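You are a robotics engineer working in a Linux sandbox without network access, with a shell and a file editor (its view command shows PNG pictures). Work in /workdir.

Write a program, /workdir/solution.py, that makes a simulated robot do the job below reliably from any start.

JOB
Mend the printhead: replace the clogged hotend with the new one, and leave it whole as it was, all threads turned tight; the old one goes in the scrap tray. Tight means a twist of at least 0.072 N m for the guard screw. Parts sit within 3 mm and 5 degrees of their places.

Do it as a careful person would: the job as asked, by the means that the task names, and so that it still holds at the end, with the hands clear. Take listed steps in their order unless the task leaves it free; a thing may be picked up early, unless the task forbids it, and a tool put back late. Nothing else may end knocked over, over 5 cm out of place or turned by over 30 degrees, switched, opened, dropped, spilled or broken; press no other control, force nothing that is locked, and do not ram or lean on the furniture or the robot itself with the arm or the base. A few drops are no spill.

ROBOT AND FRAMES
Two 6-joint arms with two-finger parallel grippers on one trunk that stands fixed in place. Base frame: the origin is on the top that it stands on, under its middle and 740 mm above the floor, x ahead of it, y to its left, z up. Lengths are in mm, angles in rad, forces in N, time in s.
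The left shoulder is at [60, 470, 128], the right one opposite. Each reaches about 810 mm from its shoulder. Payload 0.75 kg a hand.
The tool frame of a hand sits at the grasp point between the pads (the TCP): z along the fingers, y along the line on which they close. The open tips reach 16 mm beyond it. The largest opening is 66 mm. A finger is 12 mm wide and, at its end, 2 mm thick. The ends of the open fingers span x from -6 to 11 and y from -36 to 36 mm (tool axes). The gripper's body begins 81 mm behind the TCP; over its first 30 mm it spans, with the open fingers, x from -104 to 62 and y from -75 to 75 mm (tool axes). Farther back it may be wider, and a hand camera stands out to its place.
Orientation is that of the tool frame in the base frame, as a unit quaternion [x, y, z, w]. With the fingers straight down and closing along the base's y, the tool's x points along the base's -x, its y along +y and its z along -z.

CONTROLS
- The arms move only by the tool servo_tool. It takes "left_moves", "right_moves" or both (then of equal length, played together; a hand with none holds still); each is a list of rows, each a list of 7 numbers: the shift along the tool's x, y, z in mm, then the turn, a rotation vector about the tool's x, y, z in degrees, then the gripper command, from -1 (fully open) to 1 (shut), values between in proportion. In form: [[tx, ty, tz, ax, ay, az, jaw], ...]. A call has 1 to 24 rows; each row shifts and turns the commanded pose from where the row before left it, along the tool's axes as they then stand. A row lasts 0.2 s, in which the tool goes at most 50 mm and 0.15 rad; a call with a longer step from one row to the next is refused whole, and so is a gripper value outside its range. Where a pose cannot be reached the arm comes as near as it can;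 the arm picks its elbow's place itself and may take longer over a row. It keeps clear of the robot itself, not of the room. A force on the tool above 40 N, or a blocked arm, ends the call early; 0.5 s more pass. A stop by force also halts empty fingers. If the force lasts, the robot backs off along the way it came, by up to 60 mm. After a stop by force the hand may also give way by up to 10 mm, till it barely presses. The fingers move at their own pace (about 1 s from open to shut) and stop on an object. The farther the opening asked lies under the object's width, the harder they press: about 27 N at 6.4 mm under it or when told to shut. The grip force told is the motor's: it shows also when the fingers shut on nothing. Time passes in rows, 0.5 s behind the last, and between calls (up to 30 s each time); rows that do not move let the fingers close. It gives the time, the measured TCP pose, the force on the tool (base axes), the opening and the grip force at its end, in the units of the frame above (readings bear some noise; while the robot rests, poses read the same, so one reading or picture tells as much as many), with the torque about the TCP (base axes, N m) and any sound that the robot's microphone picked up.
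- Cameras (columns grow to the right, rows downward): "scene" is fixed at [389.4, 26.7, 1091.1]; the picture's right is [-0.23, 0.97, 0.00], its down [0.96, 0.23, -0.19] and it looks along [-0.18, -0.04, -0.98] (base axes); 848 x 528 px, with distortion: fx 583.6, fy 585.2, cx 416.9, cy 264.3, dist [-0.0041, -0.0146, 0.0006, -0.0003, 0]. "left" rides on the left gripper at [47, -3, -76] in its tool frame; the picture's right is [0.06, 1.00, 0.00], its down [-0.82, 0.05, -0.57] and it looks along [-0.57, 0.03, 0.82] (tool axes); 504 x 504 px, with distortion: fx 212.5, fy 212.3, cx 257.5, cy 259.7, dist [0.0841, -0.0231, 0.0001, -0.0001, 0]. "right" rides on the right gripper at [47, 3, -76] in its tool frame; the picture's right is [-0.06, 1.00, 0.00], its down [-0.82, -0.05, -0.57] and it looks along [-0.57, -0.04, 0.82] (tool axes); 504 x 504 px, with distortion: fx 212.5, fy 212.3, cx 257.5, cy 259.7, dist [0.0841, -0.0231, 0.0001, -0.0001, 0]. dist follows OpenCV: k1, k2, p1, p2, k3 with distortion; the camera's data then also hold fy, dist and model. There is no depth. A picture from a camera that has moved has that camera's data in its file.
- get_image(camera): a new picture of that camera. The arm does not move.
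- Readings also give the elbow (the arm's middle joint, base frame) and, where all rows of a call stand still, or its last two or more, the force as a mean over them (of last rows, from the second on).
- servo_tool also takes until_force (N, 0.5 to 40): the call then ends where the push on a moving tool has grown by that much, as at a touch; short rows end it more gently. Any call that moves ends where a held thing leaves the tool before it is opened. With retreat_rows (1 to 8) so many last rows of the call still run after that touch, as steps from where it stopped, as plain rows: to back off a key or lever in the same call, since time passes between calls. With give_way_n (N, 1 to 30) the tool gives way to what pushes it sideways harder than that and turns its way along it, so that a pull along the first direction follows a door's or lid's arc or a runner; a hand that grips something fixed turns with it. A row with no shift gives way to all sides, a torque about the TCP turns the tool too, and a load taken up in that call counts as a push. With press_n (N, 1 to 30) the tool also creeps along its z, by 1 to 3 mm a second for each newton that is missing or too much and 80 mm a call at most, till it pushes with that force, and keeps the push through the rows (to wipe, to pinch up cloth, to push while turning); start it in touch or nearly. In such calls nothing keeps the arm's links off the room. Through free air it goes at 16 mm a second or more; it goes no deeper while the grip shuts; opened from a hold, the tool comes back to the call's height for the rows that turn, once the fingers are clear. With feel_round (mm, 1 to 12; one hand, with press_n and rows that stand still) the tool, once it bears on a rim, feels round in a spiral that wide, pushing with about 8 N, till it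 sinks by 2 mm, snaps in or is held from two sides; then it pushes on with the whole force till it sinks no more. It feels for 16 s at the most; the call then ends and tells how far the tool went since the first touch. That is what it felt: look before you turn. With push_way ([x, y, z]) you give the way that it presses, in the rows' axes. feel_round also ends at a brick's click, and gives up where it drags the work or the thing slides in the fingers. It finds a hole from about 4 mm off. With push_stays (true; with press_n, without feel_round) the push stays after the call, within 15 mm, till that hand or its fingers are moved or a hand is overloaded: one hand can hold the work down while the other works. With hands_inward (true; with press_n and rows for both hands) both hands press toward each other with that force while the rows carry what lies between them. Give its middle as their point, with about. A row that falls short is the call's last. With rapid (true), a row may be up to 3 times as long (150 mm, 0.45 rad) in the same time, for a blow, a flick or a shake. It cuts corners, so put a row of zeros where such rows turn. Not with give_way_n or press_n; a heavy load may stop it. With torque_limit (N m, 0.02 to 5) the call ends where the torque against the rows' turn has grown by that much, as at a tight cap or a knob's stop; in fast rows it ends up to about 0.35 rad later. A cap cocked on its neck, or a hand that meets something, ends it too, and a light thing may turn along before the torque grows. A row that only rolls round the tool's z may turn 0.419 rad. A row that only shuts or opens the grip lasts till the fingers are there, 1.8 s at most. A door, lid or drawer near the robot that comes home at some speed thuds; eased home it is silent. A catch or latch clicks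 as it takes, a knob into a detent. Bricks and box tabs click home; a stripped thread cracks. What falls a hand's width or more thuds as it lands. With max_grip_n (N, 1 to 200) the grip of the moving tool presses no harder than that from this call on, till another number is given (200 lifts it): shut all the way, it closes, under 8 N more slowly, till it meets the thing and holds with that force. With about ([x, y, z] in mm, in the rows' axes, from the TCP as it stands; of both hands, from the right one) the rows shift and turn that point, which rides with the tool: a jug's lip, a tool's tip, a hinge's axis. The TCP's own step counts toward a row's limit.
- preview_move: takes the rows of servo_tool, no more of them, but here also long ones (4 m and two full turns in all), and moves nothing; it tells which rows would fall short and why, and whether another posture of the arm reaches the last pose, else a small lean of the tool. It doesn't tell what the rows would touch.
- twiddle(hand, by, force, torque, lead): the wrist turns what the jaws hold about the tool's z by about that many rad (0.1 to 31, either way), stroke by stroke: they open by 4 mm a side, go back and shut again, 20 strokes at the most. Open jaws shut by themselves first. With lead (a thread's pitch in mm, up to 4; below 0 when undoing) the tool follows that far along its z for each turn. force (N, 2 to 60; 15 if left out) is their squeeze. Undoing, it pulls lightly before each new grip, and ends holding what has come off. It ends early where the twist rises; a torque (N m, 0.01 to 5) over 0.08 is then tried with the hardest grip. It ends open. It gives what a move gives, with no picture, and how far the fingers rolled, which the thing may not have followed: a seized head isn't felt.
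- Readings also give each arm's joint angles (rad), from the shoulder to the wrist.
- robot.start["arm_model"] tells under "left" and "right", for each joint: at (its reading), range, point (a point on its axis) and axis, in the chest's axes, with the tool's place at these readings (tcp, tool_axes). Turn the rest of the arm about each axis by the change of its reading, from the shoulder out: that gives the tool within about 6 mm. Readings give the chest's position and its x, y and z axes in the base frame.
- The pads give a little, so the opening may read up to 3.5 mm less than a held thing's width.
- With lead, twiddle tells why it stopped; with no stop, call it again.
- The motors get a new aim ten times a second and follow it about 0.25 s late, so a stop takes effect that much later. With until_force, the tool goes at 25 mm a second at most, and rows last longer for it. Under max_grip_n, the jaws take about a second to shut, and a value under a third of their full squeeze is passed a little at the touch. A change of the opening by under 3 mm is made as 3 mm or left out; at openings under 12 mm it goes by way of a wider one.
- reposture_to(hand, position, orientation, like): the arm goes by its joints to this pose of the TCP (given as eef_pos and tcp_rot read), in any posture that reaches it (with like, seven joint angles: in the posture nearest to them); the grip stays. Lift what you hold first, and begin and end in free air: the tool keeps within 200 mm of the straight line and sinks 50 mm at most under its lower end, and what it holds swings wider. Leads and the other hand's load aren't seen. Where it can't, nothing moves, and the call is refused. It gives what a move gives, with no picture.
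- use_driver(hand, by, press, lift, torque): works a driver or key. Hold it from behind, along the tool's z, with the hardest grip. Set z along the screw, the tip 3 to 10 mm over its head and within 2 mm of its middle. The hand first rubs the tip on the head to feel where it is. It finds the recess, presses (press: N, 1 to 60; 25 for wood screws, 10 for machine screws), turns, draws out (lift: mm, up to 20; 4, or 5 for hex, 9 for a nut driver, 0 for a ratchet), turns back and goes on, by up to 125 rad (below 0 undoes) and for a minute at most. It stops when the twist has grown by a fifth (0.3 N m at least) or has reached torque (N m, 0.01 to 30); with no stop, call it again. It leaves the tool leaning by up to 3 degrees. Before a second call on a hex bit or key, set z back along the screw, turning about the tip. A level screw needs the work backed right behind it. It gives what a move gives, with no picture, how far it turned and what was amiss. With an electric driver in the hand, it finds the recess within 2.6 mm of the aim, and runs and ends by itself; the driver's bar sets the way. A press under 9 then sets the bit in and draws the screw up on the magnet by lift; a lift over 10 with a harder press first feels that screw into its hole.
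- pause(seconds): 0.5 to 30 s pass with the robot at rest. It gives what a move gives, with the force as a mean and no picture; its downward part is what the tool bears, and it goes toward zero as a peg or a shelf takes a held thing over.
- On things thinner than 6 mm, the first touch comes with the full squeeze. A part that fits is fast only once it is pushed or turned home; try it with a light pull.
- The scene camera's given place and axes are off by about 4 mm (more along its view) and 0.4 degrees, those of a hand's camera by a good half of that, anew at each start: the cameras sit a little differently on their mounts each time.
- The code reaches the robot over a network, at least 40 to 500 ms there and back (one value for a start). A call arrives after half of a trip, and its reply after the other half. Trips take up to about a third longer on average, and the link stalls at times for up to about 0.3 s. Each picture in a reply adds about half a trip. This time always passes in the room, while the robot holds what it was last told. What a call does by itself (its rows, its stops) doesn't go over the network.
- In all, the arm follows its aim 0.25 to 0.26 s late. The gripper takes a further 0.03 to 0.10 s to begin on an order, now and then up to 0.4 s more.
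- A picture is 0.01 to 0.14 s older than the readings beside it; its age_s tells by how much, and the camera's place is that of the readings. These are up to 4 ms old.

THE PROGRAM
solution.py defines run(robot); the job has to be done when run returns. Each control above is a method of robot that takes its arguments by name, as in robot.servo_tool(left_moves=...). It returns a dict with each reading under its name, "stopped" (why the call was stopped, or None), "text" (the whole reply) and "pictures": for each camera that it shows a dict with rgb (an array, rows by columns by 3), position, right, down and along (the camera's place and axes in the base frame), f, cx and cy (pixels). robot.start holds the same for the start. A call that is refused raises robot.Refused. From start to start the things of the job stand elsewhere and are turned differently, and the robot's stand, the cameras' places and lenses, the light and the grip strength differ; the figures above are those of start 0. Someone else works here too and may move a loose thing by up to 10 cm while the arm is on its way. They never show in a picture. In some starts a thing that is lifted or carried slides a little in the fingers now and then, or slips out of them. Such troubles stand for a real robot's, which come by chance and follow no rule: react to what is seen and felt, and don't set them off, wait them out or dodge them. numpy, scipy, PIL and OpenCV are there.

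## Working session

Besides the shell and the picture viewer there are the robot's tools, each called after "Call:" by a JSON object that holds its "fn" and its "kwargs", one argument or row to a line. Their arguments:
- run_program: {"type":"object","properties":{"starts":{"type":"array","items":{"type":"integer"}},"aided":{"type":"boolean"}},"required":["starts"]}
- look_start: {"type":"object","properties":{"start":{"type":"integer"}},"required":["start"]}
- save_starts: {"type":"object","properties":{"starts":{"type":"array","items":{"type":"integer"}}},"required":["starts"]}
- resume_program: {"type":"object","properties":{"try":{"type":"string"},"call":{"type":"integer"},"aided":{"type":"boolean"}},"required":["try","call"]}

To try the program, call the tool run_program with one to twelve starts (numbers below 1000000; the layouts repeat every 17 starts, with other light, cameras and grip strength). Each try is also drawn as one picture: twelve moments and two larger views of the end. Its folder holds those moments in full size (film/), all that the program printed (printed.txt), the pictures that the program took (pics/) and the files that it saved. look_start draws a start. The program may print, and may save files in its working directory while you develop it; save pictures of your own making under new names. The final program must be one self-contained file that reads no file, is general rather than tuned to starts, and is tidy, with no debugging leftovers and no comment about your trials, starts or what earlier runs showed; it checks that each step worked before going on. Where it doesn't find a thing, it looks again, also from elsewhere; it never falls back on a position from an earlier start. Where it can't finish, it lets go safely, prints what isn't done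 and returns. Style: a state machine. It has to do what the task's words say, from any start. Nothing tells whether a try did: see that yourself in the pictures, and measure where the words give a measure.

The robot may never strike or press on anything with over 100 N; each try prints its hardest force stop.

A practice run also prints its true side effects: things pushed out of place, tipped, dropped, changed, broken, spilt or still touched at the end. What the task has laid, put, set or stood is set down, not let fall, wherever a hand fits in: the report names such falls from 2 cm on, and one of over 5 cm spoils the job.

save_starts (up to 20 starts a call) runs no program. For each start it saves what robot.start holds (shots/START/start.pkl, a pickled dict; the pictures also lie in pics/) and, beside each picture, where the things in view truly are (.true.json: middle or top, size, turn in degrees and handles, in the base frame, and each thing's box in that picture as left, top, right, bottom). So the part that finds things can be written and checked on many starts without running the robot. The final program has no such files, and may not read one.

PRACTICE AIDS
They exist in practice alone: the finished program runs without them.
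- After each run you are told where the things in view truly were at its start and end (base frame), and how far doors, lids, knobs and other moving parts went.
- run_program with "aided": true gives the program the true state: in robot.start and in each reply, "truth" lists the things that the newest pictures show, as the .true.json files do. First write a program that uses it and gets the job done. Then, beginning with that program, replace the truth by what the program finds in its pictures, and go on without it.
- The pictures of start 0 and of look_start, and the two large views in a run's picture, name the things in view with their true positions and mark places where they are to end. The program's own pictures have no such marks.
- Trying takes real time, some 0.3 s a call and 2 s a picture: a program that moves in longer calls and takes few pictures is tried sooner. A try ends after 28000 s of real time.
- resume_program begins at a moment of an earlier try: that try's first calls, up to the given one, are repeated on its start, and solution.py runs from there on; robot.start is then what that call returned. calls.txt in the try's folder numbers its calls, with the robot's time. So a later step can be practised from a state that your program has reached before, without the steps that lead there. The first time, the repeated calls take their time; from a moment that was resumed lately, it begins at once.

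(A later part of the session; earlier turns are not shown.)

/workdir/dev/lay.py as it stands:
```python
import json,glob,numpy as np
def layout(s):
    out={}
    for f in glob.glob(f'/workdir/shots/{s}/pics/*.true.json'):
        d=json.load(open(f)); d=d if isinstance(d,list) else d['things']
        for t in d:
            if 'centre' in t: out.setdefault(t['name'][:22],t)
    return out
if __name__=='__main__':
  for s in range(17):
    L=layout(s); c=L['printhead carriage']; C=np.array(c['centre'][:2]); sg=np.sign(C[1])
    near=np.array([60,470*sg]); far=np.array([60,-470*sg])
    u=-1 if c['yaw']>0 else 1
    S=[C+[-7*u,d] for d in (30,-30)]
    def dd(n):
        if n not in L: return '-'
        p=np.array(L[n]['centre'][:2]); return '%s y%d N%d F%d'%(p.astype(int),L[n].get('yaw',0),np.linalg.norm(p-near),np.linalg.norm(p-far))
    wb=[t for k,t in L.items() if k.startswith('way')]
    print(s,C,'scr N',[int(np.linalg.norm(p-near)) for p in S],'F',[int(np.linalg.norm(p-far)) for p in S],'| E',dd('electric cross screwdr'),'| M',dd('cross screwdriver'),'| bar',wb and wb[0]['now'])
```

```bash
cd /workdir; cat src/40_arm.py; cat dev/harness.py; cat dev/mk.sh; cat dev/tp.py; cat dev/lg.py
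```

```text
# --------------------------------------------------------------------------- the arms

UPPER_ARM, ELBOW_OFFSET, FOREARM, HAND = np.hypot(60, 300), np.arctan2(60, 300), 300.0, 199.8
FULL_OPENING = 66.0
HAND_BALLS = [(0, 0, -96, 35), (45, 0, -90, 28), (-45, 0, -100, 28), (-76, 0, -108, 30), (0, 0, -135, 38), (0, 0, -170, 35)]
JOINT_SAG = np.array([0, -0.012, -0.011, 0, -0.002, 0])
JOINT_PLAY = np.array([0.004, 0.0105, 0.008, 0.003, 0.0025, 0.006])
JOINT_STIFFNESS = np.array([240.0, 240.0, 240.0, 75.0, 75.0, 15.0]) * 1000


def jaw_for(opening):
    return float(np.clip(1 - 2 * opening / FULL_OPENING, -1, 1))


def path_between(start, end, step, turn_step=0.11):
    """Evenly spaced poses along the straight way from start to end, end included."""
    turn = turn_of(inverse(start) @ end)
    count = int(max(1, np.ceil(norm(end[:3, 3] - start[:3, 3]) / step), np.ceil(norm(turn) / turn_step)))
    return [pose(start[:3, 3] + (end[:3, 3] - start[:3, 3]) * share, (start @ pose(turn=turn * share))[:3, :3])
            for share in np.arange(1, count + 1) / count]


class Arm:
    """One arm: its kinematics, what its readings are off by, and moves to true poses."""

    def __init__(self, robot, side):
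        self.robot, self.side = robot, side
        model = robot.start["arm_model"][side]
        self.shoulder = np.array(model["point"][1]) + robot.start["chest position"]
        self.sense = np.sign(model["axis"][0][2])
        self.limits = np.delete(model["range"], 2, 0)
        self.note(robot.start)
        self.command = self.read.copy()
        self.jaw = jaw_for(self.opening)
        self.mount = inverse(self.read) @ Picture(robot.start["pictures"][side]).camera
        self.other = None
        self.errors = np.zeros(12)
        self.stand_doubt = np.array([4, 4, 2, 0.003, 0.003, 0.003])
        self.sightings = []
        self.slack = np.zeros(6)
        self.slack_pose = self.read
        self.weight = 0.0
        self.lag = np.c_[JOINT_SAG, JOINT_PLAY]
        self.way, self.trim = np.zeros(6), np.zeros(3)
        self.lag_doubt = np.tile(np.diag([0.004, 0.002]) ** 2, (6, 1, 1))

    # ---- kinematics

    def links(self, q):
        """The elbow's and the wrist's place and the tool's pose at joint angles q."""
        base = spin(Z, self.sense * q[0])[:3, :3]
        elbow = self.shoulder + base @ [np.sin(q[1] + ELBOW_OFFSET), 0, np.cos(q[1] + ELBOW_OFFSET)] * UPPER_ARM
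        forearm = base @ spin(Y, q[1] + q[2])[:3, :3]
        wrist = elbow + forearm[:, 2] * FOREARM
        turn = forearm @ (spin(Z, self.sense * q[3]) @ spin(Y, q[4]) @ spin(Z, self.sense * q[5]))[:3, :3]
        return elbow, wrist, pose(wrist + turn[:, 2] * HAND, turn)

    def forward(self, q):
        return self.links(q)[2]

    def slopes(self, q, point=(0, 0, 0)):
        """How a point of the tool moves with each joint."""
        return np.column_stack([apply(self.forward(q + nudge) - self.forward(q), point) for nudge in np.eye(6) * 1e-4]) * 1e4

    def joints(self, tool):
        """Joint angles for a tool pose, elbow up; stretched out toward it if it is too far."""
        wrist = tool[:3, 3] - tool[:3, 2] * HAND - self.shoulder
        heading = np.arctan2(wrist[1], wrist[0])
        bend = np.arccos(np.clip((wrist @ wrist - UPPER_ARM ** 2 - FOREARM ** 2) / (2 * UPPER_ARM * FOREARM), -1, 1))
        lean = np.arctan2(norm(wrist[:2]), wrist[2]) - np.arctan2(FOREARM * np.sin(bend), UPPER_ARM + FOREARM * np.cos(bend))
        rest = (spin(Z, heading) @ spin(Y, lean + bend))[:3, :3].T @ tool[:3, :3]
        return np.array([self.sense * heading, lean - ELBOW_OFFSET, bend + ELBOW_OFFSET,
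                         self.sense * np.arctan2(rest[1, 2], rest[0, 2]), np.arccos(np.clip(rest[2, 2], -1, 1)),
                         self.sense * np.arctan2(rest[2, 1], -rest[2, 0])])

    def heading(self, point):
        return np.arctan2(point[1] - self.shoulder[1], point[0] - self.shoulder[0])

    def reaches(self, tool):
        """Whether the arm gets to a true pose with room to spare in all joints, and without a straight wrist."""
        q = self.joints(tool)
        read = q - self.errors[:6]
        return bool((read > self.limits[:, 0] + 0.04).all() and (read < self.limits[:, 1] - 0.04).all()
                    and q[2] > ELBOW_OFFSET + 0.42 and q[4] > 0.25 and abs(q[3]) < 1.7)

    def balls(self, q, opening=None):
        """The fingers (ten balls), the hand and the forearm at joint angles q, as rows of x, y, z and radius."""
        half = (self.opening if opening is None else opening) / 2
        pairs = np.array([(2.5, half + 2, 10, 6), (2, half + 6, -8, 12), (0, half + 12, -35, 17), (0, half + 14, -62, 22),
                          (0, 50, -96, 28)])
        hand = np.vstack([pairs, pairs * (1, -1, 1, 1), HAND_BALLS])
        elbow, wrist, tool = self.links(q)
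        return np.vstack([np.c_[apply(tool, hand[:, :3]), hand[:, 3]], np.c_[np.linspace(wrist, elbow, 7), np.full(7, 36)]])

    def trunk_balls(self, q):
        """The arm's foot and its upper arm, likewise."""
        foot = np.c_[self.shoulder - [(0, 0, 75), (0, 0, 10)], [80, 100]]
        return np.vstack([foot, np.c_[np.linspace(self.shoulder, self.links(q)[0], 7), np.full(7, 36)]])

    # ---- from readings to true poses and back

    def note(self, reply):
        """Takes in the readings of a reply. The joints tell the hand's turn more steadily than its quaternion does."""
        self.reply = reply
        self.read = pose(reply[self.side + "_eef_pos"], self.forward(np.delete(reply[self.side + "_joint angles"], 2))[:3, :3])
        self.opening = reply[self.side + "_opening"]
        self.heard = reply.get("heard") or ""

    def call(self, control, **arguments):
        reply = control(**arguments)
        self.note(reply)
        self.other.note(reply)

    def modelled(self, read, errors):
        return from_twist(errors[6:]) @ self.forward(self.joints(read) + errors[:6])

    def true(self, read=None):
        """The true pose at a reading: joint and base errors, and near the last sighting what these left over."""
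        read = self.read if read is None else read
        apart = twist_of(inverse(self.slack_pose) @ read)
        nearness = np.exp(-(norm(apart[:3]) / 120) ** 2 - (norm(apart[3:]) / 0.8) ** 2)
        return self.modelled(read, self.errors) @ from_twist(self.slack * nearness)

    @property
    def pose(self):
        return self.true()

    def reading_for(self, target):
        read = target
        for _ in range(5):
            read = read @ inverse(self.true(read)) @ target
        return read

    def sighted(self, tool, covariance):
        """Takes in that the tool was seen to be truly at this pose."""
        whiten = np.linalg.inv(np.linalg.cholesky(covariance + np.diag([0.6] * 3 + [0.003] * 3) ** 2))
        others = [s for s in self.sightings if norm(twist_of(inverse(s[0]) @ self.read) * (1, 1, 1, 100, 100, 100)) > 20]
        self.sightings = others[-24:] + [(self.read, tool, whiten)]
        sigma = np.r_[0.008, 0.012, 0.015, 0.05, 0.05, 0.05, self.stand_doubt]

        def misses(errors):
            return np.concatenate([w @ twist_of(inverse(self.modelled(r, errors)) @ t) for r, t, w in self.sightings]
                                  + [errors / sigma])

        for _ in range(2 if len(self.sightings) < 3 else 1):
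            miss = misses(self.errors)
            slopes = np.column_stack([misses(self.errors + nudge) - miss for nudge in np.diag(sigma * 1e-3)]) * 1e3
            self.errors = self.errors - np.linalg.lstsq(slopes, miss, rcond=None)[0] * sigma
        self.slack = twist_of(inverse(self.modelled(self.read, self.errors)) @ tool)
        self.slack_pose = self.read

    def anchor(self):
        """Moves the frame of the sightings onto the arm's own stand, and gives that change."""
        change = inverse(level(from_twist(self.errors[6:]), 0))
        self.sightings = [(read, change @ tool, whiten) for read, tool, whiten in self.sightings]
        self.errors[6:] = twist_of(change @ from_twist(self.errors[6:]))
        return change

    # ---- the hand's camera

    def picture(self, blank=True):
        self.call(self.robot.pause, seconds=0.5)
        picture = Picture(self.robot.get_image(camera=self.side)["pictures"][self.side])
        picture.camera = self.pose @ self.mount
        if blank:
            blank_fingers(picture, self.mount, self.opening)
        return picture

    def facing(self, point, turn, tilt, distance, aside=14):
        """The pose from which the camera sees a point aside of the fingers' way. The angles are in degrees."""
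        tool = leaning((0, 0, 0), self.heading(point) + turn * DEG, tilt * DEG)
        return shift(*(point - apply(tool, self.mount[:3, 3] + distance * spin(Y, -aside * DEG)[:3, 2]))) @ tool

    def calibrate_camera(self):
        """Finds where the camera truly sits on the hand from the outline of the fingers."""
        picture, fingers, given = self.picture(blank=False), finger_shape(self.opening), self.mount

        def mount(x):
            return shift(*x[:3]) @ given @ pose(turn=x[3:])

        steps = np.arange(-8, 8.1, 1)
        places = grid(steps, steps, steps)
        scores = contrast(picture, fingers, [inverse(given) @ shift(*-place) for place in places], 0.9)
        fit = Fit(picture, lambda x: [(fingers, inverse(mount(x)))], [3, 3, 3, 0.003, 0.003, 0.003], (3, 2, 1.5),
                  np.r_[places[scores.argmax()], 0, 0, 0])
        if fit.share[0] > 0.8:
            self.mount = mount(fit.x)
        return fit.share[0] > 0.8

    # ---- moving
    # A joint trails its command by a sag and, with the way that it last turned, by its play: both are learnt.

    def send(self, commands, opening=None, **options):
        """Plays commanded poses, a row each or more where they lie far apart."""
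        if opening is not None:
            self.jaw = jaw_for(opening)
        commands = [part for start, end in zip([self.command] + commands, commands) for part in path_between(start, end, 48, 0.14)]
        for first in range(0, len(commands), 24):
            rows, command = [], self.command
            for following in commands[first:first + 24]:
                step, command = twist_of(inverse(command) @ following), following
                rows.append([*map(float, step[:3]), *map(float, step[3:] / DEG), self.jaw])
            self.call(self.robot.servo_tool, **{self.side + "_moves": rows}, **options)
            self.command = command
            short = [f"the {key}" for key in self.reply if "out of reach" in key]
            why = self.reply["stopped"] or "".join(short)
            if why:
                self.hold()
                raise Trouble(why)

    def hold(self):
        """Commands the pose that the arm is in outright, where it is not known what the commanded pose has become."""
        self.command = self.aim(self.joints(self.read))
        with contextlib.suppress(self.robot.Refused):
            self.call(self.robot.reposture_to, hand=self.side, position=self.command[:3, 3].tolist(),
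                      orientation=Rotation.from_matrix(self.command[:3, :3]).as_quat().tolist(),
                      like=self.reply[self.side + "_joint angles"])

    def bend(self, q, weight=None):
        """How far the joints yield to a weight in the hand."""
        return self.slopes(q)[2] * (self.weight if weight is None else weight) / JOINT_STIFFNESS

    def aim(self, q, way=0):
        """The command that brings the joints to q, turning the given ways."""
        return self.forward(q + self.lag[:, 0] + way * self.lag[:, 1] + self.bend(q))

    def follow(self, path, opening=None, touch=False, **options):
        """Leads the joints through a list of angles. With touch, things may be in the way, and nothing is learnt."""
        at = self.joints(self.read)
        leg, commands = np.zeros(6), []
        for q in path:
            step = np.where(np.abs(q - at) > 0.0012, q - at, 0)
            leg, at = np.where(leg * step < 0, step, leg + step), at + step
            commands.append(self.aim(at, np.sign(leg)))
        self.send(commands, opening, **options)
        self.way = np.sign(leg)
        if not touch:
            self.learn_lag(self.way * (np.abs(leg) > 0.004))

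    def move(self, target, step=25.0, **options):
        """Goes straight to a true pose, by so many mm a row."""
        self.follow([self.joints(tool) for tool in path_between(self.read, self.reading_for(target), step)], **options)

    def learn_lag(self, way):
        gap = wrap(self.joints(self.command) - self.joints(self.read)) - self.bend(self.joints(self.read))
        for joint, (lag, doubt) in enumerate(zip(self.lag, self.lag_doubt)):
            shares = np.array([1, way[joint]])
            miss = gap[joint] - lag @ shares
            if not way[joint]:
                miss = np.sign(miss) * max(0, abs(miss) - lag[1] - 0.002)
            if miss:
                doubt += np.diag([0.0006 ** 2 + (abs(miss) > 0.009) * miss ** 2, 0.0002 ** 2])
                gain = doubt @ shares / (shares @ doubt @ shares + 0.0016 ** 2)
                lag += gain * miss
                doubt -= np.outer(gain, shares @ doubt)
        self.lag[:, 1] = np.clip(self.lag[:, 1], 0.5 * JOINT_PLAY, 1.8 * JOINT_PLAY)
        self.trim = np.zeros(3)

    def approach(self, target, run):
        """Comes to a true pose from the end of run, with a run-up in every joint, so that their friction acts the same each time."""
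        wanted = self.reading_for(target)
        goal, above = self.joints(wanted), self.joints(shift(*run) @ wanted)
        along = unit(run) @ self.slopes(goal)
        way = np.sign(np.select([np.abs(above - goal) > 0.002, np.abs(along) > 20], [above - goal, along], (1, 1, 1, -1, 1, 1)))
        back = goal + way * np.maximum(np.abs(above - goal), 0.012)
        self.follow([back, back, (goal + above) / 2, goal], touch=True)

    def settle(self, target, within=0.5, tries=6, point=(0, 0, 0), run=10 * Z):
        """Comes down on a true pose again and again, trimming the aim, till a point of the tool ends where it should."""
        for attempt in range(tries):
            self.approach(shift(*self.trim) @ target, run)
            miss = apply(target, point) - apply(self.pose, point)
            if norm(miss * (1, 1, 0.5)) < within:
                break
            self.trim = np.clip(self.trim + miss * max(0.45, 0.8 - 0.2 * attempt), -4, 4)

    def nudge(self, *offsets):
        """Shifts the command by each offset in turn, which leaves every joint's friction as it is."""
        self.send([shift(*offset) @ self.command for offset in offsets])

    def dip(self, depth, rows=1):
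        """Lowers the hand by its shoulder alone, with the other joints slack, so that none of them slips and shifts it aside."""
        turn = -depth / self.slopes(self.joints(self.read))[2, 1] * np.eye(6)[1]
        start = self.joints(self.command) + (np.sign(turn) - self.way) * self.lag[:, 1]
< truncated lines 287-301 >
...s the hand upright and over its place."""
        home = self.read.copy()
        lead = wrap(self.joints(self.command) - self.joints(home))
        give = self.bend(self.joints(home), -1)
        for force in forces:
            goal = self.joints(shift(0, 0, self.read[2, 3] - home[2, 3]) @ home)
            lead += 0.7 * (goal - self.joints(self.read))
            self.send([self.forward(goal + lead + give * force)])
            yield force

    def ease(self):
        """Takes the push out of the command, so that the hand stays where it is when it lets go."""
        q = self.joints(self.read)
        lead = wrap(self.joints(self.command) - self.joints(self.aim(q)))
        self.send([self.aim(q, np.clip(lead / self.lag[:, 1], -0.8, 0.8))])

    def grip(self, opening, **options):
        self.send([self.command] * 2, opening, **options)
        return self.opening


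# ---- development harness
import pickle as _pk, glob as _glob, time as _time, traceback as _tb
np.set_printoptions(suppress=True, linewidth=220, precision=2)
_K = np.array([1, 1, 1, 1 / DEG, 1 / DEG, 1 / DEG])
from builtins import print
_LOG = open('trace.txt', 'w')
def T(*a): print(*a, file=_LOG, flush=True)
class Tap:
    def __init__(s, r): s._r = r; s.start = r.start; s.Refused = r.Refused; s.log = []; s.n = 0; s.truth = {}; s.clock = 0
    def __getattr__(s, k):
        f = getattr(s._r, k)
        def g(**kw):
            r = f(**kw); s.n += 1; s.clock = r.get('clock', s.clock)
            if 'truth' in r: s.truth = r['truth']
            if r.get('heard') or r.get('stopped'): T(f'[{s.n}] !!', r.get('heard'), r.get('stopped'))
            s.log.append((s.n, k, kw, {a: b for a, b in r.items() if a not in ('pictures', 'text')})); return r
        return g
_TRUE = {'fan guard': ('fan guard', (-26, 0, 53.5)), 'fan duct': ('fan duct', (-26, 0, 29)), 'neck clamp': ('neck clamp', (-7, 0, 34.5)), 'new hotend': ('new hotend', (-32, 0, 23)),
         'clogged hotend': ('clogged hotend', (-32, 0, 23)), 'carriage': ('printhead carriage', (0, 0, 30)), 'electric driver': ('electric cross screwdriver shaft', (0, 0, 0)),
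         'tool block': ('tool block', (0, 42.5, 35)), 'scrap tray': ('scrap tray', (0, 0, 13)), 'small fan': ('small fan', (-29, 0, 49))}
def tru(job, th):
    n, p = _TRUE.get(th.name, (None, None))
    for t in job.robot.truth or []:
        if t['name'] == n and ('pivot' if 'shaft' in n else 'centre') in t:
            c = np.array(t['pivot' if 'shaft' in n else 'centre'], float)
            return f' est{apply(th.pose, p).round(1)} true{c} y{(yaw_of(th.pose)/DEG-90+180)%360-180:.1f}/{t.get("yaw")} t{tilt_of(th.pose)/DEG:.1f}/{t.get("tilt", t.get("axis"))}'
    return ''
def scr(job): return [(t['centre'], t['yaw'], t['tilt']) for t in job.robot.truth or [] if t['name'] == 'guard screw']
def rel(job):
    c = [t['centre'] for t in job.robot.truth or [] if t['name'] == 'printhead carriage']; c = np.array(c[0]) * (1, 1, 0) if c else 0
    return ' | '.join('%d %d %d y%d t%d' % (*(t['centre'] - c), t['yaw'], t['tilt']) for t in job.robot.truth or [] if t['name'] in ('small fan', 'fan guard', 'guard screw'))
def dump(job):
    ref = lambda o: None if o is None else ('arm', o.side) if isinstance(o, Arm) else ('thing', o.name)
    return dict(n=job.robot.n, near=job.near.side, arms=[{k: v for k, v in a.__dict__.items() if k not in ('robot', 'reply', 'other')} for a in job.arms],
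                things={t.name: dict(on=ref(t.on), place=t.place, doubt=t.doubt, state=getattr(t, 'state', None)) for t in job.bench.all},
                job={k: v for k, v in job.__dict__.items() if k in ('bar', 'bar_as_found', 'driver_yaw', 'screw_bias')}, room=job.room and job.room.map, scene=job.bench.scene_change)
def undump(job, d, reply):
    job.robot.n = d['n']; arms = {a.side: a for a in job.arms}; th = {t.name: t for t in job.bench.all}
    for a, v in zip(job.arms, d['arms']):
        a.__dict__.update(v); a.trim = np.zeros(3); a.way = np.zeros(6); a.robot = job.robot
        if reply:
            a.note(reply); assert norm(a.read[:3, 3] - v['read'][:3, 3]) < 5, 'replay differs from the checkpoint'
    job.near = arms[d['near']]; job.far = [a for a in job.arms if a is not job.near][0]
    for n, v in d['things'].items():
        t = th[n]; t.place, t.doubt = v['place'], v['doubt']; t.on = v['on'] and (arms if v['on'][0] == 'arm' else th)[v['on'][1]]
        if v['state']: t.state = v['state']
    job.__dict__.update(d['job']); job.driver_yaw = job.driver_yaw if 'driver_home' not in d['job'] or d['job']['driver_home'] is None else yaw_of(d['job']['driver_home']); job.room = Room.__new__(Room); job.room.map = d['room']; job.bench.scene_change = d['scene']
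def ck(job, name):
    T(f'=== {name} call {job.robot.n} t={job.robot.clock:.0f}'); _pk.dump(dump(job), open(f'ck_{job.robot.n}.pkl', 'wb'))
def instrument(job, stop=None):
    global print
    if getattr(print, '__name__', '') != 'both':
        plain = print
        def both(*a, file=None, **k):
            plain(*a, file=file, **k)
            if file is None: plain(f'[{job.robot.n}] ##', *a, file=_LOG, flush=True)
        print = both
    b = job.bench; obs = b.observe
    def observe(arm, *subjects, picture=None, **kw):
        picture = picture or arm.picture(); before = arm.pose; d0 = dump(job); n0 = len(arm.sightings); s0 = arm.slack
        sh = obs(arm, *subjects, picture=picture, **kw); n = job.robot.n
        _pk.dump(dict(rgb=picture.rgb.astype('uint8'), clear=picture.clear > 0, focal=picture.focal, centre=picture.centre, dist=picture.dist, cam=arm.pose @ arm.mount, cam0=picture.camera,
                      tool=arm.pose, read=arm.read, truth=job.robot.truth, side=arm.side, before=d0, subjects=[s.name for s in subjects], kw=kw,
                      placed={t.name: t.pose for t in b.things}, drawn=[t.name for t in sh]), open(f'o_{n}.pkl', 'wb'))
        T(f'[{n}] obs {arm.side[0]}', (twist_of(inverse(before) @ arm.pose) * _K).round(1) if arm.slack is not s0 else '-', ' '.join(f'{t.name.split()[-1][:5]}:{v:.2f}' for t, v in sh.items()), *[tru(job, s) for s in subjects], *[('H', apply(inverse(job.carriage.pose), s.pose[:3, 3] if s is job.driver else s.middle).round(1)) for s in subjects if norm(s.middle - job.nest.middle) < 250], *([scr(job)] if any(isinstance(s, Screw) for s in subjects) else []))
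        return sh
    b.observe = observe; sp = b.spot
    def spot(thing, *a, **kw):
        r = sp(thing, *a, **kw); T(f'[{job.robot.n}] spot', thing.name, r and (thing.pose[:2, 3].round(), round(yaw_of(thing.pose) / DEG)), tru(job, thing) if r else ''); return r
    b.spot = spot
    for name in [k for k in vars(Job) if not k.startswith('_') and callable(vars(Job)[k]) and k not in ('run', 'over', 'raised', 'above_seat', 'come_down', 'attempt', 'on_guides', 'in_tray', 'grasp_for', 'check_hold', 'read_bar', 'face_driver')]:
        def wrapd(f=getattr(job, name), name=name):
            def g(*a, **kw):
                if f.__func__.__code__.co_argcount == 1 and name not in ('map_room', 'look_round', 'draw_bit', 'inspect_guard', 'screw_misses', 'note_screws', 'screws_in_posts', 'land_guard', 'guard_gap', 'seat_carriage', 'place_in_tray'): ck(job, name)
                elif name not in ('carriage_lifted', 'screw_misses', 'guard_gap', 'screws_in_posts'): T(f'[{job.robot.n}] t={job.robot.clock:.0f} >', name, *[getattr(x, 'name', getattr(x, 'side', '')) for x in a])
                if name == stop: raise SystemExit
                r = f(*a, **kw)
                if name in ('set_bit', 'run_driver', 'draw_bit', 'draw_off', 'lower', 'screws_in_posts'): T('   ->', name, r, *([scr(job)] if a and a[0] is job.guard or name == 'draw_bit' else []), *(['bit %.1f' % job.bit_height] if 'bit' in name or 'driver' in name else []))
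                if name == 'carriage_lifted' and r: T(f'[{job.robot.n}]   -> lifted', (twist_of(job.carriage.place) * _K).round(1), tru(job, job.carriage))
                if name in ('screw_misses', 'guard_gap'): T('   ->', name, np.round(r, 1).tolist(), 'h %.1f' % job.raised(job.guard), rel(job))
                if name == 'inspect_guard': T('   ->', [(round(s.height, 1), s.state) for s in job.screws], scr(job))
                return r
            return g
        setattr(job, name, wrapd())
def begin(robot, resume=None, stop=None):
    robot = Tap(robot)
    if resume:
        run_, call = resume; folder = sorted(_glob.glob(f'/workdir/runs/{run_}*'))[0]; d = _pk.load(open(f'{folder}/ck_{call}.pkl', 'rb'))
        reply = robot.start if 'left_eef_pos' in robot.start else robot._r.pause(seconds=0.5)
        robot.start = _pk.load(open(f'{folder}/start.pkl' if _glob.glob(f'{folder}/start.pkl') else f'/workdir/shots/{folder.split("start")[-1]}/start.pkl', 'rb')); _pk.dump(robot.start, open('start.pkl', 'wb')); job = Job(robot); undump(job, d, reply)
        if reply is not robot._r.start: robot.n += 1
        for a in job.arms:
            if hasattr(a, 'given_mount'): a.lag[:, 0] = JOINT_SAG; a.lag_doubt = np.tile(np.diag([0.004, 0.001]) ** 2, (6, 1, 1)); del a.given_mount; a.hold()
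    else: job = Job(robot); _pk.dump(robot.start, open('start.pkl', 'wb'))
    instrument(job, stop); return job
def harness(robot, body, resume=None, stop=None):
    job = begin(robot, resume, stop)
    try: body(job)
    except SystemExit: print('stopped')
    except BaseException: _tb.print_exc(limit=-3); T(_tb.format_exc())
    finally: ck(job, 'end'); _pk.dump(job.robot.log, open('log.pkl', 'wb')); print('t', job.robot.clock, 'calls', job.robot.n)
#!/bin/bash
# usage: mk.sh 'python expression for run(robot)' [extra files]
cd /workdir; e="$1"; shift; cat src/*.py dev/harness.py "$@" > solution.py; printf "\n\ndef run(robot):\n    $e\n" >> solution.py; python3 -m py_compile solution.py; python3 -m pyflakes solution.py 2>/dev/null | head
from lg import *
from PIL import Image
import os,json
def pics(run):
    """(call, camera, file, truth) of every get_image"""
    fs=sorted(glob.glob(DIR(run)+'/pics/*.png'),key=lambda f:(int(os.path.basename(f).split('_')[0]),f))
    L=[(n,kw['camera'],r.get('truth')) for n,k,kw,r in load(run) if k=='get_image']
    return fs,L
def pic(f):
    d=json.load(open(f[:-4]+'.json')); d['rgb']=np.array(Image.open(f)); return Picture(d)
if __name__=='__main__':
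    fs,L=pics('080_start26'); print(len(fs),len(L),[os.path.basename(f) for f in fs[:12]],[l[:2] for l in L[:9]],[os.path.basename(f) for f in fs[-4:]],[l[:2] for l in L[-4:]])
    print([t for t in L[-1][2] if t['name'] in ('fan duct',)], os.listdir(DIR('080_start26')+'/pics')[:5])
def shots(run):
    fs,L=pics(run); return [(n,cam,f,T or []) for f,(n,cam,T) in zip(fs[3:],L)]
def T_(T,name): return [t for t in T if t['name']==name and 'centre' in t]
import pickle,sys,glob
sys.path.insert(0,'/workdir/dev')
from sn import *
def DIR(run): return sorted(glob.glob(f'/workdir/runs/{run}*'))[0]
def load(run): return pickle.load(open(DIR(run)+'/log.pkl','rb'))
def rd(r,s): return pose(r[s+'_eef_pos'],Rotation.from_quat(r[s+'_tcp_rot']).as_matrix())
def show(run,a,b,side,point=(0,0,0),names=()):
    for n,k,kw,r in load(run):
        if a<=n<=b and k!='get_image' and side+'_eef_pos' in r:
            mv=kw.get(side+'_moves'); q=np.delete(r[side+'_joint angles'],2)
            t=[(x.get('pivot') or x.get('centre')) for x in r.get('truth',[]) if any(m in x['name'] for m in names)]
            print(n,f"{r['clock']:.1f}",len(mv) if mv else '-',apply(rd(r,side),point).round(1),(q*1000).round().astype(int),np.round(r[side+'_contact_force']),r[side+'_opening'],r.get('heard') or '',*t)
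def O(run,n):
    f=DIR(run)+f'/o_{n}.pkl'; p=snapload(f); p.d=pickle.load(open(f,'rb')); return p
SH={'printhead':NEST,'carriage':CARRIAGE,'fan guard':GUARD,'fan duct':DUCT,'neck clamp':CLAMP,'clogged hotend':OLD_HOTEND,'new hotend':NEW_HOTEND,'small fan':FAN,'left guard screw':SCREW,'right guard screw':SCREW,'electric driver':DRIVER,'tool block':BLOCK,'scrap tray':TRAY,'leaflet':LEAFLET}
def ov(run,n,box=None,s=2,gamma=.7):
    p=O(run,n); return over(p,[(SH[k],p.d['placed'][k]) for k in p.d['drawn']],box,s,gamma)
def CK(run,n): return pickle.load(open(DIR(run)+f'/ck_{n}.pkl','rb'))
class _R:
    start=pickle.load(open('/workdir/shots/2/start.pkl','rb'))
def cmds(run,ckn,a,b,side,point=(0,0,0),ckrun=None):
    d=CK(ckrun or run,ckn); arm=Arm(_R,side); arm.__dict__.update(d['arms'][side=='right']); c=arm.command; ql=arm.joints(arm.read)
    for n,k,kw,r in load(run):
        if n<=ckn: continue
        mv=kw.get(side+'_moves')
        if mv:
            for m in mv: c=c@pose(m[:3],np.array(m[3:6])*DEG)
            R=rd(r,side)
            if a<=n<=b:
                q=np.delete(r[side+'_joint angles'],2); qc=arm.joints(c)
                print(n,len(mv),'tip',apply(R,point).round(1),'q',(q*1000).round().astype(int),'c-q',((qc-q)*1000).round().astype(int),'dq',((q-ql)*1000).round().astype(int),np.round(r[side+'_contact_force']))
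            ql=np.delete(r[side+'_joint angles'],2)
            if r.get('stopped'): c=R
def hist(run,side,a,b,*names):
    for n,k,kw,r in load(run):
        if a<=n<=b and k!='get_image':
            mv=np.array(kw.get(side+'_moves',[[0]*7]))
            if side+'_moves' not in kw: continue
            print(n,f"{r['clock']:.0f}",len(mv),'%.0f/%.0f'%(np.linalg.norm(mv[:,:3],axis=1).max(),np.linalg.norm(mv[:,3:6],axis=1).max()),apply(rd(r,side),(3.8,0,16)).round(1),'op',r[side+'_opening'],'gf',round(r[side+'_gripper_force']),np.round(r[side+'_contact_force']).astype(int),r.get('heard') or '',(r['stopped'] or '')[:18],*[(*map(int,t['centre']),int(t['yaw']),t['tilt']) for t in r.get('truth',[]) if 'centre' in t and any(m in t['name'] for m in names)])
def gh(run,side,a,b,*names):
    for n,k,kw,r in load(run):
        if a<=n<=b and side+'_moves' in kw:
            T=r.get('truth',[]); c=[t['centre'] for t in T if t['name']=='printhead carriage']; c=np.array(c[0])*(1,1,0) if c else np.zeros(3)
            print(n,f"{r['clock']:.0f}",len(kw[side+'_moves']),'F' if 'feel_round' in kw else '',apply(rd(r,side),(3.8,0,16)).round(1),r[side+'_opening'],np.round(r[side+'_contact_force']).astype(int),r.get('heard') or '',(r['stopped'] or '')[28:48],*[' '.join(map(str,(*(t['centre']-c).astype(int),'y%d'%t['yaw'],'t%d|'%t['tilt']))) for t in T if 'centre' in t and 'tilt' in t and any(m in t['name'] for m in names)], r['text'][r['text'].find('felt'):][:0] if 'text' in r else '')
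def JOB(run,n):
    folder=DIR(run)
    class R:
        start=pickle.load(open(folder+'/start.pkl','rb')); Refused=KeyError
    job=Job(R); d=CK(run,n); arms={a.side:a for a in job.arms}; th={t.name:t for t in job.bench.all}
    for a,v in zip(job.arms,d['arms']): a.__dict__.update(v)
    job.near=arms[d['near']]; job.far=job.near.other
    for k,v in d['things'].items():
        t=th[k]; t.place,t.doubt=v['place'],v['doubt']; t.on=v['on'] and (arms if v['on'][0]=='arm' else th)[v['on'][1]]
    job.room=Room.__new__(Room); job.room.map=d['room']; return job
```

```bash
cd /workdir; for d in runs/079_* runs/080_*; do echo "$(basename $d): $(grep -h Trouble $d/printed.txt | cut -c10-60 | uniq | head -4 | tr '\n' '|')"; done; ls runs/080_start29 | grep -v '^o_\|^ck_'; sed -n 283,303p src/40_arm.py; sed -n 1,60p src/20_vision.py
```

```text
079_start17: 
079_start19: 
079_start23: stopped in row 5 (left hand): the held thing left t|the right hand out of reach, approached as far as t|
079_start24: the clogged hotend is not where it was|the clogged hotend is gone from under the hand|
079_start25: stopped in row 1 (left hand): the held thing left t|
079_start27: the driver's bar did not switch|the near camera does not show the driver|the right hand has no clear way|
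080_start18: the new hotend does not sit right|the fan duct is not where it was|a screw does not hang in the guard|
080_start20: stopped in row 5 (right hand): the held thing left |the clogged hotend is not where it was|stopped in row 1 (right hand): the held thing left |the new hotend does not sit right|
080_start21: stopped in row 7 (right hand): the force on the too|stopped in row 15 (right hand): the force on the to|stopped in row 7 (left hand): the force on the tool|stopped in row 1 (left hand): the force on the tool|
080_start22: the neck clamp does not sit right|
080_start26: the fan duct has slipped from the fingers|the fan duct is not to be seen|the fan duct is not where it was|the fan duct is not to be seen|
080_start28: the new hotend is not where it was|the fan duct is not where it was|the fan duct is gone from under the hand|the fingers did not shut on the fan duct as they sh|
080_start29: the driver does not find its hole|the neck clamp is not where it was|stopped in row 13 (right hand): the held thing left|the electric driver is not to be seen|
080_start30: the new hotend is not where it was|
080_start31: 
080_start32: 
080_start33: 
080_start44: the clogged hotend is not where it was|the fan duct is not where it was|the fan guard does not find its seat|
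calls.txt
film
film.png
log.pkl
pics
printed.txt
solution.py
start.pkl
trace.txt
    def dip(self, depth, rows=1):
        """Lowers the hand by its shoulder alone, with the other joints slack, so that none of them slips and shifts it aside."""
        turn = -depth / self.slopes(self.joints(self.read))[2, 1] * np.eye(6)[1]
        start = self.joints(self.command) + (np.sign(turn) - self.way) * self.lag[:, 1]
        self.send([self.forward(q) for q in np.linspace(start, start + turn, rows + 1)[1:]])
        self.way = np.sign(turn)

    def dip_drift(self, depth):
        """How the fingertips move in a dip."""
        slope = self.slopes(self.joints(self.read), (0, 0, TIP))[:, 1]
        return -depth * slope / slope[2]

    def feel(self, width, force):
        """Feels round on a rim for the way in, and pushes home."""
        self.call(self.robot.servo_tool, **{self.side + "_moves": [[0] * 6 + [self.jaw]] * 2}, press_n=force, feel_round=width)
        self.hold()

    def press(self, forces):
        """Pushes straight down with one force after the other, and keeps the hand upright and over its place."""
        home = self.read.copy()
        lead = wrap(self.joints(self.command) - self.joints(home))


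# --------------------------------------------------------------------------- pictures and outlines
# A colour is a weighting of log(r, g, b) that is higher on a thing than around it, so that
# neither the light's strength nor its cast matters.

TEAL = (-1.0, 0.5, 0.5)
YELLOW = (0.7, 0.3, -1.0)
GREEN = (-0.6, 1.0, -0.4)
NOT_RED, NOT_BLUE = (-1.0, 1.0, 0.0), (0.0, 1.0, -1.0)
RED = (1.0, -0.7, -0.3)
CRIMSON = (0.6, -1.2, 0.6)
BLUE = (-0.7, -0.3, 1.0)
PURE_BLUE = (-0.2, -0.8, 1.0)
ORANGE = (1.0, -0.4, -0.6)
PALE = (-0.7, 0.0, 1.0)
WHITE = (-0.2, 0.3, 0.9)
STEEL = (-0.7, -0.3, 1.0)
DARK = (-0.33, -0.33, -0.33)
BRIGHT = (0.33, 0.33, 0.33)
ANY = (0.0, 0.0, 0.0)


def sample(image, pixels):
    """The image's values at sub-pixel places."""
    shape = pixels.shape[:-1]
    grid = pixels.reshape(shape[0], -1, 2).astype(np.float32)
    values = cv2.remap(image, grid[..., 0], grid[..., 1], cv2.INTER_LINEAR, borderMode=cv2.BORDER_REPLICATE)
    return values.reshape(shape + image.shape[2:])


class Picture:
    """A picture with its lens, the camera's pose as best known, and the part that fingers hide."""

    def __init__(self, data):
        self.rgb = np.asarray(data["rgb"], np.float32)[..., :3]
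        self.log = np.log(cv2.GaussianBlur(self.rgb, (0, 0), 0.8) + 8)
        axes = np.column_stack([data["right"], data["down"], data["along"]])
        self.camera = pose(data["position"], Rotation.from_matrix(axes).as_matrix())
        self.focal = np.array([data["f"], data.get("fy", data["f"])], float)
        self.centre = np.array([data["cx"], data["cy"]], float)
        self.dist = np.array(data.get("dist", np.zeros(5)), float)
        self.clear = np.zeros(self.rgb.shape[:2], np.float32)
        self.clear[3:-3, 3:-3] = 1

    def project(self, points):
        """Pixels of points given in the camera's frame."""
        plane = points[..., :2] / np.maximum(points[..., 2:], 1e-3)
        x, y = plane[..., 0], plane[..., 1]
        r2 = np.minimum(x * x + y * y, 3.2)
        k1, k2, p1, p2, k3 = self.dist
        gain = 1 + r2 * (k1 + r2 * (k2 + r2 * k3))
        bent = [x * gain + 2 * p1 * x * y + p2 * (r2 + 2 * x * x), y * gain + p1 * (r2 + 2 * y * y) + 2 * p2 * x * y]
        return np.clip(np.stack(bent, -1) * self.focal + self.centre, -5000, 5000)

    def pixels(self, points):
        """Pixels of points given in the base frame."""
        return self.project(apply(inverse(self.camera), points))

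    def shows(self, points):
```

```bash
cd /workdir; cat dev/ed.py; cat dev/dry.py | head -90; grep -h "fan:" runs/080_start3[01]/trace.txt | grep -v guard | tail -8 | cut -c1-120
```

```text
import glob
def sub(f,a,b,n=1):
    f=glob.glob(f'/workdir/src/{f}*.py')[0] if f.isdigit() else f
    s=open(f).read(); assert a in s,(f,a); assert n==0 or s.count(a)==n,(f,a,s.count(a)); open(f,'w').write(s.replace(a,b))
def between(f,a,b,new):
    f=glob.glob(f'/workdir/src/{f}*.py')[0] if f.isdigit() else f
    s=open(f).read(); i=s.index(a); j=s.index(b,i+1) if b else len(s); open(f,'w').write(s[:i]+new+s[j:])
"""dry run of the planner: perfect arms, truth instead of pictures. usage: dry.py layout [seed] [-v]"""
import sys,time; sys.path.insert(0,'/workdir/dev')
from lg import *
from lay import layout
import json, traceback
def truth_of(k):
    L=layout(k); out={}
    def F(t,c,z=0): return flat(t['centre'][0],t['centre'][1],(t['yaw']+90)*DEG,z)@shift(-c[0],-c[1])
    out['printhead']=F(L['printhead carriage'],(0,0))
    out['new hotend']=F(L['new hotend'],(-32,0),-12)
    c=L['printhead carriage']['centre']
    t=L.get('scrap tray',dict(centre=(c[0]-120,c[1]-345),yaw=-90)); out['scrap tray']=flat(*t['centre'][:2],(t['yaw']+90)*DEG)
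    e=L['electric cross screwdr']; b=L.get('tool block'); y=((b or e)['yaw']+90)*DEG
    out['tool block']=flat(*b['centre'][:2],y)@shift(0,-42.5) if b else flat(*e['centre'][:2],y)
    out['electric driver']=flat(*out['tool block'][:2,3],(e['yaw']+90)*DEG,6)
    t=L.get('leaflet')
    if t: out['leaflet']=flat(*t['centre'][:2],(t['yaw']+90)*DEG)@shift(-96.5)
    else: out['leaflet']=CK('066_start0',431)['things']['leaflet']['place']
    return out
class Fake:
    class Refused(Exception): pass
    def __init__(s,k):
        s.start=pickle.load(open(f'/workdir/shots/{k}/start.pkl','rb')); s.n=0; s.clock=0; s.state={k:v for k,v in s.start.items() if k.startswith(('left','right'))}
    def pause(s,**kw): return dict(s.state,stopped=None)
    def reposture_to(s,**kw): return dict(s.state,stopped=None)
    def servo_tool(s,**kw):
        s.n+=1
        for arm in s.job.arms:
            rows=kw.get(arm.side+'_moves')
            if rows:
                c=arm.command
                for m in rows: c=c@pose(m[:3],np.array(m[3:6])*DEG)
                s.clock+=0.2*len(rows)+0.7
                q=arm.joints(c)
                if (q<arm.limits[:,0]).any() or (q>arm.limits[:,1]).any(): s.notes.append(f'limit {arm.side} {q.round(2)} in {s.where}')
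                s.state[arm.side+'_eef_pos']=c[:3,3]; s.state[arm.side+'_joint angles']=np.insert(q,2,0)
                op=(1-rows[-1][6])*33
                if op<1: op=s.width.get(arm.side,0) if not s.job.bench.load(arm) else [t for t in s.job.bench.things if t.on is arm][0].width
                s.state[arm.side+'_opening']=op
        return dict(s.state,stopped=None,heard='click')
def dry(k,seed=0,verbose=False,moves=None,stop=None):
    rng=np.random.default_rng(seed); TR=truth_of(k)
    if seed:
        ch=flat(*rng.normal(0,6,2),rng.normal(0,.01)); TR={n:None if f is None else ch@f for n,f in TR.items()}
        TR['electric driver']=TR['electric driver']@spin(Z,rng.normal(0,.05))
    r=Fake(k); job=Job(r); r.job=job; r.width={}; r.notes=[]; r.where=''; b=job.bench; r.TR=TR
    if moves: moves(TR,rng)
    for a in job.arms:
        a.lag[:]=0; a.lag[:,1]=1e-9; a.learn_lag=lambda way:None; a.bend=lambda q,weight=None:0*q; a.picture=lambda blank=True:None; a.calibrate_camera=lambda:True; a.anchor=lambda:np.eye(4)
    b.scene_picture=lambda:None
    def observe(arm,*subjects,**kw):
        arm.sightings=[0,0,0]; arm.sighted=None
        for t in subjects: t.loosen((.3,.3,.3,.003,.003,.003))
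        return {t:1. for t in b.things}
    b.observe=observe
    def spot(t,pictures,span=None,shape=None):
        if t.place is None and TR[t.name] is not None: t.put(TR[t.name],doubt=SPOTTED)
        return True
    b.spot=spot; b.find=lambda t,**k:spot(t,None)
    def sight(arm,t,**k): t.loosen((.3,.3,.3,.003,.003,.003)); return True
    b.sight=sight
    job.check_hold=lambda *a:None; job.carriage_lifted=lambda *a:False
    def lower(part): job.near.move(job.carriage.pose@inverse(part.place)); return 0
    job.lower=lower; job.run_driver=lambda w:True; job.set_bit=lambda *a:True
    def read_bar(p): job.bar=(1,False) if job.bar is None else (1,not job.bar[1]) if r.where=='set_bar' else job.bar
    job.read_bar=read_bar
    def inspect(f=job.inspect_guard):
        states=[s.state for s in job.screws]; f()
        for s,st in zip(job.screws,states): s.stands(0 if st=='tight' else THREAD,st)
    job.inspect_guard=inspect
    job.land_guard=lambda:lower(job.guard)
    class P:
        log=np.zeros((9,9,3),np.float32)
        def pixels(s,p): return np.zeros((len(p),2))
    for a in job.arms: a.picture=lambda blank=True:P()
    def map_room():
        for arm in job.arms: b.travel(arm,b.perch(arm),FULL_OPENING)
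        R=Room.__new__(Room); xs,ys=(np.arange(lo,hi,R.STEP) for lo,hi in zip(R.CORNER,(500,480))); cells=grid(xs,ys,[1.0]); bare=(cells[:,0]>-100)&(np.abs(cells[:,1])<400)
        for sh,f in [(MAST,np.eye(4))]+[(t.shape,t.pose) for t in b.things if t.on is None]:
            bx=sh.boxes[sh.boxes[:,2,0]+f[2,3]<100]; p=apply(inverse(f),cells)[:,:2]
            bare&=~((p[None]>bx[:,None,:2,0]-6)&(p[None]<bx[:,None,:2,1]+6)).all(2).any(0)
        for a in job.arms: bare&=np.linalg.norm(cells[:,:2]-a.shoulder[:2],axis=1)>110
        R.map=cv2.distanceTransform(np.uint8(np.pad(bare.reshape(len(xs),len(ys))[1:-1,1:-1],1)),cv2.DIST_L2,5)*R.STEP; job.room=R
    job.map_room=map_room
    for name in ('take','take_driver','set_bar','turn_screw','stow_driver','hand_over','park','place_in_tray','install'):
        def w(f=getattr(job,name),name=name):
            def g(*a,**k):
                old=r.where; r.where=name
                if name=='take': r.width[a[0].side]=a[1].width
                if name=='take_driver': r.width[job.far.side]=DRIVER_WIDTH
[437] obs l [ 0.2 -0.1  0.1 -0.   0.1 -0. ] print:0.84 carri:0.83 hoten:0.54 clamp:1.00 duct:0.97 fan:1.00  est[200.4 19
[440] obs l [-0.  -0.  -0.3  0.   0.1 -0.1] print:0.92 carri:0.79 hoten:0.27 clamp:1.00 duct:0.97 fan:1.00  est[200.5 19
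[447] obs l [-0.4  0.2 -0.1  0.   0.1  0.1] print:0.96 carri:0.78 hoten:0.33 clamp:0.99 duct:0.94 fan:1.00  est[201.7 19
[450] obs l [-0.  -0.2  0.3 -0.  -0.2 -0.1] print:0.87 carri:0.94 hoten:0.00 clamp:0.00 duct:0.90 fan:1.00  est[153.4  7
[453] obs l [ 0.2  0.   0.  -0.  -0.1  0.1] print:0.93 carri:1.00 hoten:0.00 clamp:0.00 duct:0.98 fan:1.00  est[156.4  7
[462] obs l [-0.1 -0.2  0.   0.  -0.  -0.1] print:0.95 carri:0.80 hoten:0.58 clamp:0.24 duct:0.88 fan:1.00  est[158.5  6
[467] obs l [ 0.2 -0.1 -0.2 -0.1 -0.   0. ] print:0.94 carri:0.83 hoten:0.78 clamp:0.03 duct:0.86 fan:1.00  est[158.1  6
[469] obs l [ 0.5  0.2 -0.2  0.1 -0.1 -0. ] print:0.93 carri:0.89 hoten:0.72 clamp:0.00 duct:0.86 fan:1.00  est[158.3  6
```

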